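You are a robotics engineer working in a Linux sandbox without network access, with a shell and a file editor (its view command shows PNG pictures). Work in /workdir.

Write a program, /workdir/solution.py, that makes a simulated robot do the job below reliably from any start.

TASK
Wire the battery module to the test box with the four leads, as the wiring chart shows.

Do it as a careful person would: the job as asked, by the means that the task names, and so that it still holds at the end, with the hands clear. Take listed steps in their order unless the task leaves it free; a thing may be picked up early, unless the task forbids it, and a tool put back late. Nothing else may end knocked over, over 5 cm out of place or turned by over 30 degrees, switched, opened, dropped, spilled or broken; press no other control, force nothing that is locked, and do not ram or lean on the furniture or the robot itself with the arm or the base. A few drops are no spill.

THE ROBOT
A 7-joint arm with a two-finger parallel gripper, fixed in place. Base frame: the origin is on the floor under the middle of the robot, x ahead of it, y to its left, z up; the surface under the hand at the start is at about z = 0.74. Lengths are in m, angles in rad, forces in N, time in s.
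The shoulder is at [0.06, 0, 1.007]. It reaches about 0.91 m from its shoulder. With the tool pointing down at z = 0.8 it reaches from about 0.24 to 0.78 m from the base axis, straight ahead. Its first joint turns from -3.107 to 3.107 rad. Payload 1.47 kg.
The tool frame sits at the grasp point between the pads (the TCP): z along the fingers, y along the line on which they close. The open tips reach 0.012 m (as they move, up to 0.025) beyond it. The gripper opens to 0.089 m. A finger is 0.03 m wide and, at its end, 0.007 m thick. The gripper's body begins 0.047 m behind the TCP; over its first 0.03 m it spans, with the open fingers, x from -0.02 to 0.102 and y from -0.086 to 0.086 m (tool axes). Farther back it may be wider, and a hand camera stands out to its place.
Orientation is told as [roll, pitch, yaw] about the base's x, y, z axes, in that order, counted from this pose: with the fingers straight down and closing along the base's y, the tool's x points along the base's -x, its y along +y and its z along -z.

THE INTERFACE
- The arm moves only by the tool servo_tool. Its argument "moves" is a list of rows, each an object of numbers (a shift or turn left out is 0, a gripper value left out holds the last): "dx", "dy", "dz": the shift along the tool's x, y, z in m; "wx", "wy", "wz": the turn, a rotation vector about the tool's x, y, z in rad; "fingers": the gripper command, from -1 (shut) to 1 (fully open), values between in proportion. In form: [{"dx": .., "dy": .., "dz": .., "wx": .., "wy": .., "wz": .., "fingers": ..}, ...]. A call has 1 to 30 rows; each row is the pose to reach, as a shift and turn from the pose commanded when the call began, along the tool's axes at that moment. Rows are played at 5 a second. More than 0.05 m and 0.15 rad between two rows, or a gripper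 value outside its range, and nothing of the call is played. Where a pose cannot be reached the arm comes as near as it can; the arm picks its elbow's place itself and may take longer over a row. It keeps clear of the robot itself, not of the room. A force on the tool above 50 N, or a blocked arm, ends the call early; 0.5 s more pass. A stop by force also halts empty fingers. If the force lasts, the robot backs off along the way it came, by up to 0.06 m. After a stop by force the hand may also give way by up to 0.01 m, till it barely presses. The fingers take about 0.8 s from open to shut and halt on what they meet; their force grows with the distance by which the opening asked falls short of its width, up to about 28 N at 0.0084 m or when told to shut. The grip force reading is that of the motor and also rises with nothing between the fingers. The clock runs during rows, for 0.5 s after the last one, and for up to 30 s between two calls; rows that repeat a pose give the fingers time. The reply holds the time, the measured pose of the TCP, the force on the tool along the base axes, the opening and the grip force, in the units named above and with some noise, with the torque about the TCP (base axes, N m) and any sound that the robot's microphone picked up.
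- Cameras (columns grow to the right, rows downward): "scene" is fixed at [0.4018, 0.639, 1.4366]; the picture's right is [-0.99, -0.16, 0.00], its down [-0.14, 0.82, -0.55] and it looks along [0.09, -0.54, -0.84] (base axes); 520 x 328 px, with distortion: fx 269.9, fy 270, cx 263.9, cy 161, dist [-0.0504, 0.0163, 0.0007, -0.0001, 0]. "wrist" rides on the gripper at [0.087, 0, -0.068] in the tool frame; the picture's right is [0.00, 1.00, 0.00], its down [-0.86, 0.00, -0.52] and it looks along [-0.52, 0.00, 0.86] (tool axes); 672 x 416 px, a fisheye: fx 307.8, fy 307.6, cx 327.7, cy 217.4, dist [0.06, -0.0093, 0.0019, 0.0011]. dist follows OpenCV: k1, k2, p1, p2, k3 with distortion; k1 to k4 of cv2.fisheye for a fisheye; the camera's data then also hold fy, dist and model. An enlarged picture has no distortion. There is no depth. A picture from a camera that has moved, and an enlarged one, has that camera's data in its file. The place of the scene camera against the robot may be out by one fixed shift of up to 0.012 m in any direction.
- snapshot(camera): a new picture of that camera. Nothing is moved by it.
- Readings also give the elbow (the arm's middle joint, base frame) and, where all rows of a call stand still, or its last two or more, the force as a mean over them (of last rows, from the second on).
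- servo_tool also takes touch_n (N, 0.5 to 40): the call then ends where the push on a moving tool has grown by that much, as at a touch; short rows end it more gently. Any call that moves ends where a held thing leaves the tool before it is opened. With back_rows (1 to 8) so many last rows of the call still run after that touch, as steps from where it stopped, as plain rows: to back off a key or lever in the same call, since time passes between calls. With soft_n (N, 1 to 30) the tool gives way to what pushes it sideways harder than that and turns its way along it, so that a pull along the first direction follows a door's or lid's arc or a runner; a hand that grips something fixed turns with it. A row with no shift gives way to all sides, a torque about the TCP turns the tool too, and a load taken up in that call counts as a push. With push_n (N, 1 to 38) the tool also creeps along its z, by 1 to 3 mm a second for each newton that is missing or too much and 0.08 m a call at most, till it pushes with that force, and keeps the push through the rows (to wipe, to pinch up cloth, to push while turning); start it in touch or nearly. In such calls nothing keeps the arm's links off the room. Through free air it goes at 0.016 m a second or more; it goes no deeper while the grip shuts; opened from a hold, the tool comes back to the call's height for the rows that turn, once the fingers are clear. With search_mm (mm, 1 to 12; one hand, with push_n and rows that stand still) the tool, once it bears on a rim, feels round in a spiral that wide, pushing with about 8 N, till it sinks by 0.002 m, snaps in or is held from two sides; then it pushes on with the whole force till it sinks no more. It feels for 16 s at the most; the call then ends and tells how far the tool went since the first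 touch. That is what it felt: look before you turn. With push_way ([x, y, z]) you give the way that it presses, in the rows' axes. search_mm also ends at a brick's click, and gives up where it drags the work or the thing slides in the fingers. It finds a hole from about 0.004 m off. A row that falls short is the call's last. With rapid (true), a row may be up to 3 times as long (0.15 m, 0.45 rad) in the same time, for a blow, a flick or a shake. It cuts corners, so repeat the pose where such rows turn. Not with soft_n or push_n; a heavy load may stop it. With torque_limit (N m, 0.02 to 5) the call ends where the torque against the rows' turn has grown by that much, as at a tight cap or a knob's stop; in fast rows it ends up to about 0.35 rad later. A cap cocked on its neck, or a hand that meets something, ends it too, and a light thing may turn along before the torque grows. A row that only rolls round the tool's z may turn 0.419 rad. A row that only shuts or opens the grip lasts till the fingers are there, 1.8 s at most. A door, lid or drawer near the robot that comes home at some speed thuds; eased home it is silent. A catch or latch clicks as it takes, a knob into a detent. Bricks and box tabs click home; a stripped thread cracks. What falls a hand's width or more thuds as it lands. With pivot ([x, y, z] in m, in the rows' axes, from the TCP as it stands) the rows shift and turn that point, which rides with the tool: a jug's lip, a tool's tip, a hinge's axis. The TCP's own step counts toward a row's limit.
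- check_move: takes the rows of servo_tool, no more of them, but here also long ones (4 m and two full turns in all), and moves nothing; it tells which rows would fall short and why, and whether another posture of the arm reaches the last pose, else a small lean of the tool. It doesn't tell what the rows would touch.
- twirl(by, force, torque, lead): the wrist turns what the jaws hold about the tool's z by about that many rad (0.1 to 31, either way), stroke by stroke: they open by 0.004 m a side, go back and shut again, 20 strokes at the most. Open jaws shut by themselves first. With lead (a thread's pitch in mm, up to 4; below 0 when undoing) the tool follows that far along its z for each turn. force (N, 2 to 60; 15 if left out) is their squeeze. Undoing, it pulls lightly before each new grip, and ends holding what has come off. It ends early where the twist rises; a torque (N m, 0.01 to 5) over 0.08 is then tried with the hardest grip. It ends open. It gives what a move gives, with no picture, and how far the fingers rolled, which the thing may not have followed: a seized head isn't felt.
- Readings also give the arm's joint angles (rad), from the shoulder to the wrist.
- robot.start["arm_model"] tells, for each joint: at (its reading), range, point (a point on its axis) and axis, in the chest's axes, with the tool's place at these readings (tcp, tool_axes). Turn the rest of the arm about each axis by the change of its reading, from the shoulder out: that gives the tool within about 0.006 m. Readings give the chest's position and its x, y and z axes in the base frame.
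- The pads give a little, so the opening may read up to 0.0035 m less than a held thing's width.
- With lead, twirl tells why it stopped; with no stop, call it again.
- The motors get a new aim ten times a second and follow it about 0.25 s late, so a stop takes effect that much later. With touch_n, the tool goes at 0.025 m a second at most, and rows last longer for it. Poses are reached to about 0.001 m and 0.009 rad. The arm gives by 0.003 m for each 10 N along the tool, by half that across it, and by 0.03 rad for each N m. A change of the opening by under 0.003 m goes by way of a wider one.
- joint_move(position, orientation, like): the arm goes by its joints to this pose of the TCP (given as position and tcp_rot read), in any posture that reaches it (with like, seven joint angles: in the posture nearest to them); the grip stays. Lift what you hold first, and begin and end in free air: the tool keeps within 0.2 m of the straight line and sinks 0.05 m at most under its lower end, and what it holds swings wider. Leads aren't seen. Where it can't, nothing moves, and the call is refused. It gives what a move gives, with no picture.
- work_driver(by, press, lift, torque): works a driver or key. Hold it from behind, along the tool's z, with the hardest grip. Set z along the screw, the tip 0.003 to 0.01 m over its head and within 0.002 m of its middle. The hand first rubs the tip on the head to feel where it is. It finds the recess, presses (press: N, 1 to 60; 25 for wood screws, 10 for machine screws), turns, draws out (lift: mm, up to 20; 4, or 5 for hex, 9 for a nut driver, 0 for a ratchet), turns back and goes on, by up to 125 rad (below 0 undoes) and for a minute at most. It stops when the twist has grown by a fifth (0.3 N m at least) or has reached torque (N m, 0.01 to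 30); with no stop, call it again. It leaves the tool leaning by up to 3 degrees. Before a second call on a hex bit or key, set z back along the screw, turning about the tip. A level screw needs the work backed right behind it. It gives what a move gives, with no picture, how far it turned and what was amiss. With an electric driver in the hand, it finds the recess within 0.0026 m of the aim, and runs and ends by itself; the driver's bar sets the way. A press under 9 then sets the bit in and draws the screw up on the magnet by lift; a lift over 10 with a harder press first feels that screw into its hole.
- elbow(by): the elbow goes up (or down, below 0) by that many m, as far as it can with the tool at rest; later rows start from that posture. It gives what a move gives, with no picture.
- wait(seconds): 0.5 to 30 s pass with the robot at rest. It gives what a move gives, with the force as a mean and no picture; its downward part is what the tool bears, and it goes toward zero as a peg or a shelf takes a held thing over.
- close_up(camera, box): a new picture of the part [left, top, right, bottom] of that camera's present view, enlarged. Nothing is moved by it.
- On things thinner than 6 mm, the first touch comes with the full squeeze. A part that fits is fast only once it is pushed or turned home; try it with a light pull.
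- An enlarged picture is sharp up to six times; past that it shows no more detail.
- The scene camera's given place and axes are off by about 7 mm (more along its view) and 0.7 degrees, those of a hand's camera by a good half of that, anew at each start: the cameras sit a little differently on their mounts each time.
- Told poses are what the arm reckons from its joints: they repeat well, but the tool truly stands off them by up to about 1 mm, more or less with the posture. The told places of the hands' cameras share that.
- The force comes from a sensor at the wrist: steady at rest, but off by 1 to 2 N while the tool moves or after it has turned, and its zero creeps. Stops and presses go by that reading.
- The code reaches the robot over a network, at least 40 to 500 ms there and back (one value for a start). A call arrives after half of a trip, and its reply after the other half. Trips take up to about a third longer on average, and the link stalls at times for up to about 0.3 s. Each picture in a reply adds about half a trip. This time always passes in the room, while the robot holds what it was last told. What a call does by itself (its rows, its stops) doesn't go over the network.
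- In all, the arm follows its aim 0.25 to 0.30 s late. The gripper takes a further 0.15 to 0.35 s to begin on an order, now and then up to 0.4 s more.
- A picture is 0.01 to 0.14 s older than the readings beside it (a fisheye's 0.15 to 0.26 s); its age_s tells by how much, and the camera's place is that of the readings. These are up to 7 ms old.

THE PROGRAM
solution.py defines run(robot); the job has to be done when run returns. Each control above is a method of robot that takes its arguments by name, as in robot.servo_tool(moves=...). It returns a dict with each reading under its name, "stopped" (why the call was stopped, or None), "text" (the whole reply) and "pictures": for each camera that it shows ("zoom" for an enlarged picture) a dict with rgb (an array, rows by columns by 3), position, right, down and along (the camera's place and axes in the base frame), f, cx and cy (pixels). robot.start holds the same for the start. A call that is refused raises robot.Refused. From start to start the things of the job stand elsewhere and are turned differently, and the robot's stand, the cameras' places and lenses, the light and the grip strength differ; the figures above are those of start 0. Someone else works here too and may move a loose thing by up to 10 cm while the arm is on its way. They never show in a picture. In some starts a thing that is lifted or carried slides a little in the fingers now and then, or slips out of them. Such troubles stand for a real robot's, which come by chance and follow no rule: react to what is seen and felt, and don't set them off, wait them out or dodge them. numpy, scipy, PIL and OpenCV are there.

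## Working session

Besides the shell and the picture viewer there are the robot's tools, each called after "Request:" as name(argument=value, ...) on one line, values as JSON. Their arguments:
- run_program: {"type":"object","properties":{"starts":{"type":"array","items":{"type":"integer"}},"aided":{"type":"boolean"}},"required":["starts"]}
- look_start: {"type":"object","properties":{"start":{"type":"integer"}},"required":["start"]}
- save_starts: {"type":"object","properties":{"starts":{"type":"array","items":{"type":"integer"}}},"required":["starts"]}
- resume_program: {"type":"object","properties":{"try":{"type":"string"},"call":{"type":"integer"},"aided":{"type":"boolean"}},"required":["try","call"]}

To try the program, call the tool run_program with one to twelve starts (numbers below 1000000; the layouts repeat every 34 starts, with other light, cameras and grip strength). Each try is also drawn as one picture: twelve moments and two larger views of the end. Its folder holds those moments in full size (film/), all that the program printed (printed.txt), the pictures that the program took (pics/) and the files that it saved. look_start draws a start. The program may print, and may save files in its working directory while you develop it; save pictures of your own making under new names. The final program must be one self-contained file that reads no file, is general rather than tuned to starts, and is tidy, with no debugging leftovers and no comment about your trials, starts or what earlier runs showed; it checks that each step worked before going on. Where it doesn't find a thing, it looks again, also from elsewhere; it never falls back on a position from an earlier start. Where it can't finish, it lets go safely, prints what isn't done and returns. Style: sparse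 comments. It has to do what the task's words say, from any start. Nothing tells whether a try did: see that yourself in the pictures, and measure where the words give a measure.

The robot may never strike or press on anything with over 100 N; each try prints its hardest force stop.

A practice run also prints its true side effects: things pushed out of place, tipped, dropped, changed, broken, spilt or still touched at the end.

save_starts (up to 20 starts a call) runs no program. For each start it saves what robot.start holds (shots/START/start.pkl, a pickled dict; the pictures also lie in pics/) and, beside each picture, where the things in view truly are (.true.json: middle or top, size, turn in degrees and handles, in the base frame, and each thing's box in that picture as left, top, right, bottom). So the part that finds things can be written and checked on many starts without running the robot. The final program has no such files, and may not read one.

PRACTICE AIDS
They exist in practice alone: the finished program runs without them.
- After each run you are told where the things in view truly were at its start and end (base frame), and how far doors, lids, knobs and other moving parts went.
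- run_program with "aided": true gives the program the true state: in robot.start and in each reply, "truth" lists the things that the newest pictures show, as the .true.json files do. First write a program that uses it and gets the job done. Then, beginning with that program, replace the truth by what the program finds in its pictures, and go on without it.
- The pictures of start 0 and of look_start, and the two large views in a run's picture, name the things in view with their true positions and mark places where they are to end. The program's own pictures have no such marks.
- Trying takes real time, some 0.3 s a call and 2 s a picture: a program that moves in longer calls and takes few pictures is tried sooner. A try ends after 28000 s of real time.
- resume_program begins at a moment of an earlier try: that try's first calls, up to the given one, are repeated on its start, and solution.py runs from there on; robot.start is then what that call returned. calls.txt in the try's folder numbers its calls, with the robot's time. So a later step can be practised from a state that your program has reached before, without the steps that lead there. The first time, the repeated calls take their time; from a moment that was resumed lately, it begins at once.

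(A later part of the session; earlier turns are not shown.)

```bash
cd /workdir; cat src/c_chart.py src/d_plugs.py
```

```text
class Chart:
    """The wiring chart on its stand, placed by the middle of its lowest row. The stand is part of the bench."""

    SLOPE = 0.49
    ROWS = 0.051 * np.arange(4)
    BAR_END, WORD = 0.084, 0.152

    def __init__(self, x, y, yaw, rise=0.0):
        self.origin, self.level = np.array([x, y, BENCH_Z + 0.1325 + rise]), turn(yaw * UP)
        self.axes = self.level @ turn([0.0, self.SLOPE, 0.0])

    def at(self, left, up):
        return self.origin + np.stack(np.broadcast_arrays(0.0, left, up), -1) @ self.axes.T

    def on_bench(self, ahead, left, height=0.0):
        return self.origin * [1, 1, 0] + np.stack(np.broadcast_arrays(ahead, left, BENCH_Z + height), -1) @ self.level.T

    def bench_margin(self, points):
        """How far points lie inside the bench top's edges."""
        local = (points - self.on_bench(-0.13, 0.0)) @ self.level
        return np.min([0.337, 0.62] - np.abs(local[..., :2]), axis=-1)

    def blocks(self):
        feet = [Block(self.on_bench(0.04, y, 0.006), self.level, [0.078, 0.023, 0.008]) for y in (-0.17, 0.17)]
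        posts = [Block(self.on_bench(0.04, y, 0.09), self.level, [0.03, 0.012, 0.09]) for y in (-0.17, 0.17)]
        return [Block(self.at(0.0, 0.112) + 0.006 * self.axes[:, 0], self.axes, [0.01, 0.213, 0.152])] + feet + posts


def find_chart(view):
    """The chart's place from its four drawn leads, each darker than the paper around it, or None."""
    ink = cv2.GaussianBlur(np.log(view.rgb.min(2) + 6.0), (0, 0), 0.7)
    ink[view.free == 0] = np.nan
    marks = [(0, 0), (0.01, 0.005), (-0.01, -0.005), (0.01, -0.005), (-0.01, 0.005)]
    paper = [(0, 0.017), (0, -0.017), (0.021, 0), (-0.024, -0.011), (-0.06, -0.011)]
    model = Chart(0.0, 0.0, 0.0)
    points = np.array([[model.at(side * (Chart.BAR_END + left), row + up) for left, up in marks + paper]
                       for row in Chart.ROWS for side in (1, -1)])
    best, score = np.array([0.85, 0.0, 0.0]), 0.0
    for span, step in (([0.3, 0.35, 0.0], [0.008, 0.006, 1.0]), ([0.016, 0.008, 0.15], [0.002, 0.002, 0.025])):
        tries = best + lattice(*(np.arange(-a, a + 1e-6, b) for a, b in zip(span, step))).reshape(-1, 3)
        placed = np.einsum("tij,mpj->tmpi", turn(tries[:, 2:] * UP), points) + (tries * [1, 1, 0])[:, None, None]
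        shade = sample(ink, view.project(placed))
        bright, dark = shade[..., len(marks):], shade[..., :len(marks)]
        contrast = np.nan_to_num(bright.mean(-1) - dark.mean(-1) - bright.std(-1) - dark.std(-1))
        scores = np.clip(contrast, -0.5, 1.5).mean(1)
        best, score = tries[np.argmax(scores)], scores.max()
    note("chart", best, score)  # DBG
    return Chart(*best) if score > 0.5 else None


def refine_chart(view, chart):
    """The chart's place from the middles of its drawn plugs in an enlarged picture, or None."""
    grid = lattice(np.arange(-0.026, 0.0261, 0.001), np.arange(-0.018, 0.0181, 0.001))
    marks, pixels = [], []
    for left, up in itertools.product((Chart.BAR_END, -Chart.BAR_END), Chart.ROWS):
        shade = sample(view.rgb.min(2), view.project(chart.at(left + grid[..., 0], up + grid[..., 1])))
        solid = ndimage.binary_opening(shade < np.mean(np.percentile(shade, [15, 85])), np.ones((12, 12)))
        if 450 < solid.sum() < 850:
            marks.append((left, up))
            pixels.append(view.project(chart.at(*(grid[solid].mean(0) + [left, up]))))
    if len(marks) < 6:
        return None
    fit = least_squares(lambda v: np.r_[(view.project(Chart(*v).at(*np.transpose(marks))) - pixels).ravel(), v[2] / 0.02],
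                        [*chart.origin[:2], 0.0, 0.0], x_scale=0.01)
    note("chart fit", fit.x, len(marks), np.abs(fit.fun).max())  # DBG
    return Chart(*fit.x)


def word_shape(patch):
    """The lettering in a patch, cut to its ink and brought to one size, with its slimness."""
    grey = patch.mean(2)
    if np.isnan(grey).any():
        return None
    ink = np.abs(grey - np.median(np.r_[grey[0], grey[-1], grey[:, 0], grey[:, -1]]))
    ink = np.minimum(ink / np.percentile(ink, 98), 1.0)
    pieces, _ = ndimage.label(ink > 0.55)
    rim = np.r_[0, pieces[0], pieces[-1], pieces[:, 0], pieces[:, -1]]
    rows, cols = np.nonzero(~np.isin(pieces, rim) & (np.bincount(pieces.ravel())[pieces] > 30))
    if not len(rows):
        return None
    cut = ink[rows.min():rows.max() + 1, cols.min():cols.max() + 1]
    shape = cv2.GaussianBlur(cv2.resize(cut, (48, 16), interpolation=cv2.INTER_AREA), (0, 0), 0.8)
    return shape, np.log(cut.shape[1] / cut.shape[0])


def panel_words(view, unit):
    grid = lattice(np.linspace(0.035, 0.011, 60), np.linspace(0.023, -0.023, 115))
    return [word_shape(sample(view.rgb, view.project(unit.at(left + grid[..., 1], grid[..., 0])))) for left in SOCKET_OFFSETS]


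def read_chart(view, chart, labels):
    """For each lead's colour and each unit, the socket whose label matches the chart's word; None if unclear."""
    def patch(left, up, wide, high):
        grid = lattice(np.arange(high, -high, -0.0006), np.arange(wide, -wide, -0.0006))
        return sample(view.rgb, view.project(chart.at(left + grid[..., 1], up + grid[..., 0])))

    def best_order(costs, worst, lead):
        orders = sorted(itertools.permutations(range(4)), key=lambda order: costs[range(4), order].sum())
        first, second = (costs[range(4), order].sum() for order in orders[:2])
        note("order", orders[0], first, second)  # DBG
        return orders[0] if first < worst and second - first > lead else None

    drawn = np.array([patch(Chart.BAR_END, row, 0.008, 0.004).mean((0, 1)) / patch(0.04, row - 0.014, 0.01, 0.004).mean((0, 1))
                      for row in Chart.ROWS])
    rows = best_order(-np.array([tint(150 * drawn, colour) for colour in COLOURS]), -2.0, 0.5)
    wiring = {}
    for kind, side in (("module", 1), ("box", -1)):
        words = [word_shape(patch(side * Chart.WORD, row, 0.043, 0.019)) for row in Chart.ROWS]
        if rows is None or any(word is None for word in words):
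            return None
        order = best_order(np.array([[np.abs(a[0] - b[0]).mean() + 0.3 * abs(a[1] - b[1]) for b in labels[kind]]
                                     for a in words]), 0.8, 0.2)
        if order is None:
            return None
        wiring.update({(colour, kind): order[row] for colour, row in zip(COLOURS, rows)})
    return wiring


COLOURS = ("black", "red", "blue", "yellow")
BODY = np.array([0.015, 0.0065, 0.0065])
PIN_TIP = 0.029


def tint(rgb, colour):
    """Grows by about one from the bench's grey to the given colour."""
    red, green, blue = np.moveaxis(np.log(rgb + 10.0), -1, 0)
    if colour == "black":
        return 4.8 - np.maximum(np.maximum(red, green), blue)
    return {"red": red - np.maximum(green, blue), "blue": blue - red, "yellow": np.minimum(red, green) - blue}[colour]


class Plug:
    """A plug by the middle of its body; its x axis runs out along the pin."""

    ARC = np.repeat(np.arange(4), 4) * np.pi / 2
    SECTION = (0.0037 * np.sqrt(2) * np.c_[np.cos(ARC + np.pi / 4), np.sin(ARC + np.pi / 4)]
               + 0.0028 * np.c_[np.cos(ARC + np.arange(16) % 4 * np.pi / 6), np.sin(ARC + np.arange(16) % 4 * np.pi / 6)])
    CIRCLE = np.c_[np.cos(np.arange(16) * np.pi / 8), np.sin(np.arange(16) * np.pi / 8)]
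    SHELL = np.r_[np.c_[np.full(16, BODY[0]), SECTION], np.c_[np.full(16, -BODY[0]), SECTION]]
    SLEEVE = np.r_[np.c_[np.full(16, -BODY[0]), 0.0042 * CIRCLE], np.c_[np.full(16, -0.025), 0.0028 * CIRCLE]]

    def __init__(self, colour, centre, axes, quality=0.0):
        self.colour, self.centre, self.axes, self.quality = colour, np.array(centre, float), axes, quality
        self.blur = 1.0

    @property
    def yaw(self):
        return np.arctan2(self.axes[1, 0], self.axes[0, 0])

    def place(self, local):
        return self.centre + np.asarray(local) @ self.axes.T

    def shifted(self, change):
        return Plug(self.colour, self.place(change[:3]), self.axes @ turn(change[3:]))

    def carried(self, position, axes):
        return Plug(self.colour, position + axes @ self.centre, axes @ self.axes, self.quality)

    def block(self):
        return Block(self.centre, self.axes, BODY)

    def outline(self, view):
        """Points of the silhouette in the plug's frame, and their outward directions in the picture."""
        pieces = []
        for corners in (self.SHELL, self.SLEEVE):
            flat = view.project(self.place(corners)).astype(np.float32)
            pieces.append((corners, flat, cv2.convexHull(flat, returnPoints=False)[:, 0]))
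        points, normals = [], []
        for (corners, flat, hull), (_, other, other_hull) in (pieces, pieces[::-1]):
            for a, b in zip(hull, np.roll(hull, -1)):
                if corners is self.SLEEVE and min(a, b) >= 16:
                    continue
                way = flat[b] - flat[a]
                count = int(np.linalg.norm(corners[b] - corners[a]) / 0.0015) + 1
                for share in (np.arange(count) + 0.5) / count:
                    if cv2.pointPolygonTest(other[other_hull], (flat[a] + share * way).tolist(), False) < 0:
                        points.append(corners[a] + share * (corners[b] - corners[a]))
                        normals.append(np.array([way[1], -way[0]]) / (np.linalg.norm(way) + 1e-9))
        return np.array(points), np.array(normals)


def fit_plug(view, guess, spread, reach=0.003):
    """Lay the plug's silhouette on the picture's edges; spread says how far each shift and turn may stray."""
    pixel = np.linalg.norm(guess.centre - view.origin) / view.focal[0]
    stride = max(0.4, 0.00008 / pixel)
    image = cv2.GaussianBlur(tint(view.rgb, guess.colour), (0, 0), max(0.6, 0.00012 / pixel))
    change, grain = np.zeros(6), max(0.00025, 0.5 * pixel)
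    for window in (reach, reach / 2, 0.001, 0.0007):
        points, normals = guess.shifted(change).outline(view)
        flat = view.project(guess.shifted(change).place(points))
        steps = stride * np.arange(-round(max(window / pixel, 1.5) / stride) - 3, round(max(window / pixel, 1.5) / stride) + 4)
        profile = sample(image, flat[:, None] + normals[:, None] * steps[:, None])
        fall, steps = np.nan_to_num(profile[:, :-6] - profile[:, 6:]), steps[3:-3]
        peak = np.argmax(np.minimum(fall, 0.6) * np.exp(-0.5 * (steps / steps[-1]) ** 2) + 0.1 * fall, axis=1)
        strength = fall[np.arange(len(fall)), peak]
        weight = np.maximum(fall - 0.6 * strength[:, None], 0) * (np.abs(np.arange(len(steps)) - peak[:, None]) < 6) + 1e-9
        edges = flat + normals * ((weight * steps).sum(1) / weight.sum(1))[:, None]
        open_to_view = sample(view.free, flat) > 0.99
        seen = open_to_view & (strength > 0.15)
        if seen.sum() < 8:
            return guess.shifted(change)

        def misses(values):
            return ((view.project(guess.shifted(values).place(points[seen])) - edges[seen]) * normals[seen]).sum(1) * pixel

        def misfit(values):
            errors = misses(values) / max(grain, window / 4)
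            return np.r_[np.sign(errors) * np.sqrt(np.log1p(errors ** 2)), values / spread]

        change = least_squares(misfit, change, x_scale=spread, max_nfev=8).x
    plug = guess.shifted(change)
    plug.blur = pixel
    plug.quality = (np.abs(misses(change)) < 1.6 * grain).sum() / max(open_to_view.sum(), 20)
    return plug


class Overhead:
    """A picture laid flat on the bench at 1 mm a cell, as a map of each lead's colour."""

    CELL = 0.001
    LIMITS = {"black": (0.4, 0.8), "red": (0.25, 0.7), "blue": (0.5, 0.9), "yellow": (0.45, 0.9)}

    def __init__(self, view, chart):
        self.view, height = view, BENCH_Z + 0.004
        coarse = chart.on_bench(*np.moveaxis(lattice(np.arange(-0.48, 0.06, 0.01), np.arange(-0.64, 0.64, 0.01)), -1, 0))
        near = np.linalg.norm(coarse - view.origin, axis=-1) < 1.6 * (view.origin[2] - BENCH_Z)
        shown = np.vstack([coarse[view.shows(coarse) & near], view.meet(view.size / 2, height * UP, UP)])
        self.corner = shown.min(0)[:2] - 0.01
        ranges = (np.arange(a, b, self.CELL) for a, b in zip(self.corner, shown.max(0)[:2] + 0.01))
        self.points = lattice(*ranges, [height])[:, :, 0]
        flat = view.project(self.points)
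        smooth = cv2.GaussianBlur(view.rgb, (0, 0), 0.3 * self.CELL * view.focal[0] / (view.origin[2] - BENCH_Z))
        rgb = sample(smooth, flat)
        self.known = (sample(view.free, flat) > 0.99) & (chart.bench_margin(self.points) > 0.003)
        grey = np.median(rgb[self.known], axis=0) if self.known.any() else np.ones(3)
        rgb = np.where(self.known[..., None], rgb / grey, 1.0).astype(np.float32)
        level = cv2.morphologyEx(cv2.blur(rgb.max(2), (3, 3)) * self.known, cv2.MORPH_CLOSE, np.ones((41, 41), np.uint8))
        rgb *= 110.0 / np.maximum(level, 0.3)[..., None]
        self.rgb = rgb  # DBG
        self.maps = {colour: np.clip((tint(rgb, colour) - low) / (high - low), 0, 1).astype(np.float32)
                     for colour, (low, high) in self.LIMITS.items()}
        self.maps["black"] *= 1 - np.max([self.maps[colour] for colour in COLOURS[1:]], axis=0)

    def read(self, image, points):
        return np.nan_to_num(sample(image, ((points[..., :2] - self.corner) / self.CELL)[..., ::-1]))

    def cables(self, points, colours=COLOURS):
        return np.max([self.read(self.maps[colour], points) for colour in colours], axis=0)

    def in_the_way(self, grasp):
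        """A cost for cables under the fingertips, between the pads or across the plug."""
        def crossed(along, across, colours):
            points = lattice(np.arange(-along, along, 0.001), np.arange(*across, 0.001), [0.0]) * np.array([1, 1, 0])
            return self.cables(centre + np.stack([points, points * [1, -1, 1]]) @ level.T, colours).sum() * 1e-6

        level, half = turn(grasp.plug.yaw * UP), grasp.opening / 2
        centre = grasp.position + FINGERTIP * grasp.axes[:, 2]
        foreign = [colour for colour in COLOURS if colour != grasp.plug.colour]
        return min(1e4 * crossed(0.015, (0.0, half), foreign), 0.8) + min(3e3 * crossed(0.015, (half, half + 0.007), foreign), 0.25)

    def plugs(self):
        """Bodies of a lead's colour with a cable at one end and none at the other."""
        parts = [(lattice([-12, -6, 0, 6, 12], [-4, 0, 4]), 2.0), (lattice([-19, -23, -28, -33], [0]), 0.8),
                 (lattice([-10, 0, 10], [-11, 11]), -0.7), (lattice([20, 23], [-5, 0, 5]), -0.9),
                 (lattice([-22, -27], [-8, 8]), -0.6)]
        offsets = np.vstack([cells.reshape(-1, 2) for cells, _ in parts]) * 0.001
        weights = np.concatenate([np.full(cells.size // 2, 2 * weight / cells.size) for cells, weight in parts])
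        yaws = np.arange(40) * np.pi / 20
        turned = np.einsum("yij,pj->ypi", turn(yaws[:, None] * UP)[:, :2, :2], offsets)
        found = []
        for colour, image in self.maps.items():
            depth = cv2.distanceTransform((image > 0.5).astype(np.uint8), cv2.DIST_L2, 3)[::2, ::2]
            centres = self.points[::2, ::2][(depth > 4) & (depth < 16)][:2500]
            if not len(centres):
                continue
            scores = self.read(np.where(self.known, image, np.float32(0.4)), centres[:, None, None, :2] + turned) @ weights
            for _ in range(5):
                k, y = np.unravel_index(np.argmax(scores), scores.shape)
                if scores[k, y] < 1.7:
                    break
                guess = Plug(colour, [*centres[k, :2], BENCH_Z + BODY[2]], turn(yaws[y] * UP))
                plug = fit_plug(self.view, guess, np.array([0.004, 0.004, 0.001, 0.05, 0.04, 0.2]))
                plug.score = scores[k, y]  # DBG
                scores[guess.block().gap(centres) < 0.004] = 0.0
                if plug.quality > 0.55 and all(other.block().gap(plug.centre) > 0.003 for other in found):
                    found.append(plug)
        return found
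```

```bash
cd /workdir; cat src/e_hand.py src/f_arm.py src/g_plan.py
```

```text
FINGERTIP, FULL_OPENING = 0.025, 0.0889
CAMERA = np.array([0.087, 0.0, -0.068])


def span(x, y, z):
    low, high = np.array([x, y, z]).T
    return Block((low + high) / 2, np.eye(3), np.abs(high - low) / 2)


def finger_blocks(opening):
    """Fingers and their links in the tool frame, the two tips first."""
    pieces = ((0.015, 0.007, (0.012, FINGERTIP)), (0.015, 0.014, (-0.018, 0.012)),
              (0.016, 0.03, (-0.032, -0.014)), (0.02, 0.048, (-0.06, -0.032)))
    return [span((-half, half), (side * opening / 2, side * (opening / 2 + thick)), z)
            for half, thick, z in pieces for side in (1, -1)]


@functools.cache
def hand_points(opening):
    """Points all over the gripper, its camera and the wrist, in the tool frame."""
    body = [span((-0.028, 0.028), (-0.054, 0.054), (-0.085, -0.047)), span((-0.04, 0.04), (-0.054, 0.054), (-0.16, -0.085)),
            span((-0.06, -0.03), (-0.03, 0.03), (-0.12, -0.078)), span((0.03, 0.106), (-0.018, 0.018), (-0.105, -0.056)),
            span((-0.05, 0.05), (-0.05, 0.05), (-0.3, -0.16))]
    return np.vstack([block.skin(0.012) for block in finger_blocks(opening)] + [block.skin(0.02) for block in body])


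@functools.cache
def tip_points(opening):
    return np.vstack([block.skin(0.003) for block in finger_blocks(opening)[:2]])


class Trouble(Exception):
    """A step did not work out; the job goes on with a fresh look."""


class Arm:
    """The robot's controls in the base frame, and its kinematics."""

    ROLL_STOP, MOST_SWING = 2.95, 0.62

    def __init__(self, robot):
        self.robot = robot
        model, chest = robot.start["arm_model"], np.array(robot.start["chest axes"]).T
        self.zero, self.limits = np.array(model["at"]), np.array(model["range"]).T
        self.pivots = np.array(model["point"]) @ chest.T + robot.start["chest position"]
        self.hinges = np.array(model["axis"]) @ chest.T
        self.hinges /= np.linalg.norm(self.hinges, axis=1, keepdims=True)
        self.rest = chest @ model["tcp"] + robot.start["chest position"], chest @ np.array(model["tool_axes"]).T
        self.take(robot.start)

    def take(self, reply):
        self.reply, self.position = reply, np.array(reply["position"])
        self.axes = Rotation.from_euler("xyz", reply["tcp_rot"]).as_matrix() @ tool_axes(0.0)
        self.joints, self.opening = np.array(reply["joint angles"]), reply["opening"]
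        note("  .", reply["time_s"], self.position, reply["tcp_rot"], "F", reply["force"], "w", self.opening, "q", self.joints[[2, 4, 5, 6]], (reply["stopped"] or "")[:70], reply.get("heard", ""), "REACH" * ("out of reach" in reply.get("text", "")))  # DBG

    def forward(self, joints):
        """The tool's position and axes, and how they change with each joint."""
        axes, shift, pivots, hinges = np.eye(3), np.zeros(3), [], []
        for pivot, hinge, rotation in zip(self.pivots, self.hinges, turn(self.hinges * (joints - self.zero)[:, None])):
            pivots.append(axes @ pivot + shift)
            hinges.append(axes @ hinge)
            shift, axes = shift + axes @ (pivot - rotation @ pivot), axes @ rotation
        position = axes @ self.rest[0] + shift
        return position, axes @ self.rest[1], np.c_[np.cross(hinges, position - pivots), 0.3 * np.array(hinges)].T

    def converge(self, position, axes, joints, fixed):
        for _ in range(40):
            here, here_axes, jacobian = self.forward(joints)
            error = np.r_[position - here, 0.3 * here_axes @ angle_between(here_axes, axes)]
            if np.linalg.norm(error) < 3e-4:
                return joints
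            jacobian[:, fixed] = 0.0
            change = jacobian.T @ np.linalg.solve(jacobian @ jacobian.T + 2e-4 * np.eye(6), error)
            joints = joints + change * min(1.0, 0.4 / np.abs(change).max())
        return None

    def posture(self, position, axes, roll=None):
        """Joint angles for a pose, with the last joint as near to roll as it can be, and the strain of it.

        Past that joint's stop the elbow has to swing out; the strain is how far past. None if out of reach."""
        azimuth = np.arctan2(position[1], position[0])
        seed = np.array([azimuth, 0.3, 0.0, 1.7, 0.0, 1.1, azimuth - np.arctan2(axes[1, 0], axes[0, 0])])
        joints = self.converge(position, axes, seed, 2)
        if joints is None:
            return None
        joints[6] = wrap(joints[6]) if roll is None else roll + wrap(joints[6] - roll)
        strain = max(abs(joints[6]) - self.ROLL_STOP, 0.0)
        if strain > self.MOST_SWING:
            return None
        if strain:
            joints[6] = np.sign(joints[6]) * self.ROLL_STOP
            joints = self.converge(position, axes, joints, 6)
        if joints is None or joints[3] < 0.55 or (np.abs(joints - self.limits.mean(0)) > np.ptp(self.limits, axis=0) / 2 - 0.08).any():
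            return None
        return joints, strain

    def play(self, poses, opening=None, rest=2, **options):
        """Go through these poses, one a row; False if the robot stopped early."""
        for first in range(0, len(poses), 25):
            rows = [dict(zip(("dx", "dy", "dz", "wx", "wy", "wz"),
                             np.r_[(position - self.position) @ self.axes, angle_between(self.axes, axes)].tolist()))
                    for position, axes in poses[first:first + 25]]
            rows += [dict(rows[-1]) for _ in range(rest)]
            if opening is not None:
                rows = [dict(row, fingers=2 * opening / FULL_OPENING - 1) for row in rows]
            self.take(self.robot.servo_tool(moves=rows, **options))
            if self.reply["stopped"]:
                return False
        return True

    def follow(self, points, axes=None, step=0.035, **options):
        """Go along straight lines through these points, turning evenly to the given axes."""
        points = np.vstack([self.position, points])
        rotation = np.zeros(3) if axes is None else angle_between(self.axes, axes)
        way = np.r_[0.0, np.cumsum(np.linalg.norm(np.diff(points, axis=0), axis=1) + 1e-9)]
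        count = int(max(way[-1] / step, np.linalg.norm(rotation) / min(0.12, 5 * step))) + 1
        shares = np.arange(1, count + 1) / count
        places = np.transpose([np.interp(shares * way[-1], way, column) for column in points.T])
        return self.play([(place, self.axes @ turn(share * rotation)) for place, share in zip(places, shares)], **options)

    def reach(self, points, axes=None, **options):
        if not self.follow(points, axes, **options) or np.linalg.norm(self.position - np.atleast_2d(points)[-1]) > 0.012:
            raise Trouble(self.reply["stopped"] or "the arm fell short")

    def grip(self, opening):
        self.play([(self.position, self.axes)], opening, rest=3)

    def jump(self, joints):
        position, axes, _ = self.forward(joints)
        angles = Rotation.from_matrix(axes @ tool_axes(0.0)).as_euler("xyz")
        try:
            self.take(self.robot.joint_move(position=position.tolist(), orientation=angles.tolist(), like=joints.tolist()))
        except self.robot.Refused as refusal:
            note("jump refused", refusal)  # DBG
            return False
        return not self.reply["stopped"]


HOVER, LOOK = 0.14, 0.07
RELEASE = 0.026
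SIDE_FACE = lattice(np.arange(-0.014, 0.015, 0.002), [0.0], np.arange(-0.005, 0.006, 0.002)).reshape(-1, 3)


def hand_clearance(position, axes, opening, blocks):
    return clearance(position + hand_points(opening) @ axes.T, blocks)


def pad_cover(held):
    """The share of a held plug's side that lies between the pads."""
    points = held.place(SIDE_FACE)
    return np.mean((np.abs(points[:, 0]) < 0.015) & (points[:, 2] < FINGERTIP))


def tool_pose(held, centre, yaw):
    """Where the tool must be for the held plug to lie level at this place."""
    axes = turn(yaw * UP) @ held.axes.T
    return centre - axes @ held.centre, axes


def seat_pose(held, unit, index, short=0.0):
    return tool_pose(held, unit.at(SOCKET_OFFSETS[index], 0.0, -BODY[0] - short), unit.yaw)


class Grasp:
    """A way to take a plug that lies on the bench, with the fingertips just above the bench."""

    def __init__(self, plug, flip, lean, roll, back, opening, aside):
        self.plug, self.opening, self.style = plug, opening, (flip, lean, roll)
        self.axes = tool_axes(plug.yaw + flip, lean, roll)
        point = plug.centre + turn(plug.yaw * UP) @ [-back, aside, 0.0]
        rise = np.cross(heading(plug.yaw), self.axes[:, 1])
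        height = BENCH_Z + 0.001 + np.abs(self.axes[2, :2]) @ [0.015, opening / 2 + 0.007]
        self.position = point + rise * (height - point[2]) / rise[2] - FINGERTIP * self.axes[:, 2]
        self.held = Plug(plug.colour, (plug.centre - self.position) @ self.axes * [1, 0, 1], tool_axes(0.0, lean).T @ turn(flip * UP))
        self.cost, self.joints, self.direct = np.inf, None, False
        self.args = flip, lean, roll, back, opening, aside  # DBG

    def short_of(self, distance):
        return self.position - distance * self.axes[:, 2]


def grasp_styles():
    """All the ways to hold a plug, the handiest first."""
    styles = []
    for flip, lean, roll, back, (opening, aside) in itertools.product(
            (0.0, np.pi), (0.15, 0.05, 0.26, 0.37, 0.5, 0.65, -0.1, -0.25, -0.4, -0.55), (0.0, 0.15, -0.15, 0.3, -0.3, 0.42, -0.42),
            (0.008, 0.004, 0.012, -0.002), ((0.024, 0.0), (0.02, 0.002), (0.02, -0.002), (0.017, 0.0))):
        cost = (abs(lean + 0.15 if flip else lean - 0.15) + 1.5 * abs(roll) + 25 * abs(back - 0.008) + 35 * (0.024 - opening)
                + 1.0 * bool(flip))
        styles.append((cost, (flip, lean, roll, back, opening, aside)))
    return sorted(styles)


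class Planner:
    """Chooses grasps and ways that keep the hand clear of the units and the chart."""

    STYLES = grasp_styles()

    def __init__(self, arm):
        self.arm, self.units, self.chart = arm, {}, None

    def blocks(self):
        return [unit.block() for unit in self.units.values()] + (self.chart.blocks() if self.chart else [])

    def seat_strain(self, held, unit, index, roll):
        """The arm's strain in plugging in a plug held this way; None if it can't be done."""
        position, axes = seat_pose(held, unit, index)
        lean = axes[:, 2] @ unit.inward
        if axes[:, 0] @ unit.inward > 0 or not -0.02 < lean < 0.42 or pad_cover(held) < 0.25:
            return None
        if hand_clearance(position, axes, RELEASE, self.blocks()) < 0.001:
            return None
        postures = [self.arm.posture(place, axes, roll) for place in (position, position - 0.085 * unit.inward + 0.04 * UP)]
        return None if None in postures else max(strain for _, strain in postures)

    def grasp(self, plug, unit, index, others, overhead=None, direct_only=False):
        """The best grasp; it is direct if the plug can be plugged in without being laid down and taken anew."""
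        blocks, best, postures = self.blocks(), None, {}
        nearby = [block for other in others if other is not plug and np.linalg.norm(other.centre - plug.centre) < 0.08
                  for block in (other.block(), Block(other.place([0.002, 0, 0]), other.axes, [0.027, 0.0025, 0.0025]))]
        for cost, style in self.STYLES:
            if cost > (best.cost if best else 0.9 if direct_only else 2.6):
                break
            if postures.get(style[:3]) == []:
                continue
            grasp = Grasp(plug, *style)
            cover, tips = pad_cover(grasp.held), grasp.position + tip_points(grasp.opening) @ grasp.axes.T
            if cover < 0.3 or clearance(tips, nearby) < 0.0005:
                continue
            room = hand_clearance(grasp.position, grasp.axes, grasp.opening, blocks)
            if room < 0.004 or any(hand_clearance(grasp.short_of(d), grasp.axes, grasp.opening, blocks) < 0.004 + 0.08 * d
                                   for d in (0.035, LOOK, HOVER)):
                continue
            if grasp.style not in postures:
                pairs = [(self.arm.posture(grasp.short_of(HOVER), grasp.axes, roll), self.arm.posture(grasp.position, grasp.axes, roll))
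                         for roll in (2.0, -2.0)]
                postures[grasp.style] = [(high[0], low[0][6], max(high[1], low[1])) for high, low in pairs if high and low]
            cost += 60 * max(0.012 - room, 0) + 100 * max(0.003 - clearance(tips, nearby), 0) + max(0.5 - cover, 0)
            cost += overhead.in_the_way(grasp) if overhead else 0.0
            for joints, roll, strain in postures[grasp.style]:
                seating = self.seat_strain(grasp.held, unit, index, roll)
                total = cost + 0.8 * strain + (1.0 * (not style[0]) if seating is None else 0.8 * seating)
                if total < grasp.cost and not (direct_only and seating is None):
                    grasp.cost, grasp.joints, grasp.direct = total, joints, seating is not None
            if grasp.cost < (best.cost if best else np.inf):
                best = grasp
        return best

    def free_spot(self, held, unit, index, others, overhead):
        """A place and a heading at which to lay the held plug down, so that it can be taken well."""
        here, blocks = held.carried(self.arm.position, self.arm.axes), self.blocks()
        grid = lattice(np.arange(-0.36, -0.1, 0.03), np.arange(-0.51, 0.52, 0.03)).reshape(-1, 2)
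        options = []
        for spot in self.chart.on_bench(grid[:, 0], grid[:, 1], BODY[2]):
            room = clearance(spot, blocks)
            if room > 0.075 and 0.42 < np.linalg.norm(spot[:2]) < 0.72 and all(np.linalg.norm(o.centre - spot) > 0.05 for o in others):
                around = spot + lattice(np.arange(-0.03, 0.031, 0.002), np.arange(-0.03, 0.031, 0.002), [0.0])
                clutter = overhead.cables(around, [c for c in COLOURS if c != held.colour]).mean() if overhead else 0.0
                options += [(np.linalg.norm(spot - here.centre) + 2 * clutter + max(0.11 - room, 0) + 0.05 * abs(wrap(yaw - here.yaw)),
                             spot, yaw) for yaw in np.arctan2(spot[1], spot[0]) + np.array([-0.6, -0.3, 0.0, 0.3, 0.6])]
        for _, spot, yaw in sorted(options, key=lambda option: option[0])[:150]:
            position, axes = tool_pose(held, spot, yaw)
            if hand_clearance(position, axes, RELEASE, blocks) > 0.02 and all(
                    self.arm.posture(position + up * UP, axes, self.arm.joints[6]) for up in (0.0, 0.12)):
                grasp = self.grasp(Plug(held.colour, spot, turn(yaw * UP)), unit, index, others, direct_only=True)
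                if grasp and grasp.cost < 0.55:
                    return spot, yaw
        return None

    def way_round(self, start, goal):
        """Corner points of the shortest way over the bench that passes in front of the units, not over them."""
        module, box, wide = self.units["module"], self.units["box"], UNIT_WIDTH / 2 + 0.06
        points = np.vstack([start, goal, module.at([wide, wide, -wide], 0.0, [UNIT_DEPTH + 0.05, -0.09, -0.09]),
                            box.at([wide, -wide, -wide], 0.0, [-0.09, -0.09, UNIT_DEPTH + 0.05])])
        points[:, 2] = BENCH_Z + 0.04
        blocks = [module.block(), box.block(), Block((module.block().centre + box.block().centre) / 2, np.eye(3), [0.04, 0.1, 0.05])]
        lengths = np.linalg.norm(points[:, None] - points, axis=-1) + 1e-6
        for a, b in itertools.combinations(range(len(points)), 2):
            needed = min(0.05, clearance(points[[a, b]], blocks) - 0.004)
            lengths[a, b] = lengths[b, a] = lengths[a, b] + 50 * max(needed - clearance(np.linspace(points[a], points[b], 30), blocks), 0)
        before, way = shortest_path(lengths, indices=0, return_predecessors=True)[1], [1]
        while way[0]:
            way.insert(0, before[way[0]])
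        return points[way]

    def is_open(self, joints, target):
        """Whether the hand stays clear while the joints go straight to the target."""
        blocks = self.blocks() + [Block([0.7, 0.0, BENCH_Z], np.eye(3), [0.6, 0.9, 0.07])]
        count = int(np.abs(target - joints).max() / 0.12) + 3
        room = [hand_clearance(*self.arm.forward(q)[:2], RELEASE, blocks) for q in np.linspace(joints, target, count)]
        return min(room) > min(0.03, room[0] - 0.003, room[-1] - 0.003)
```

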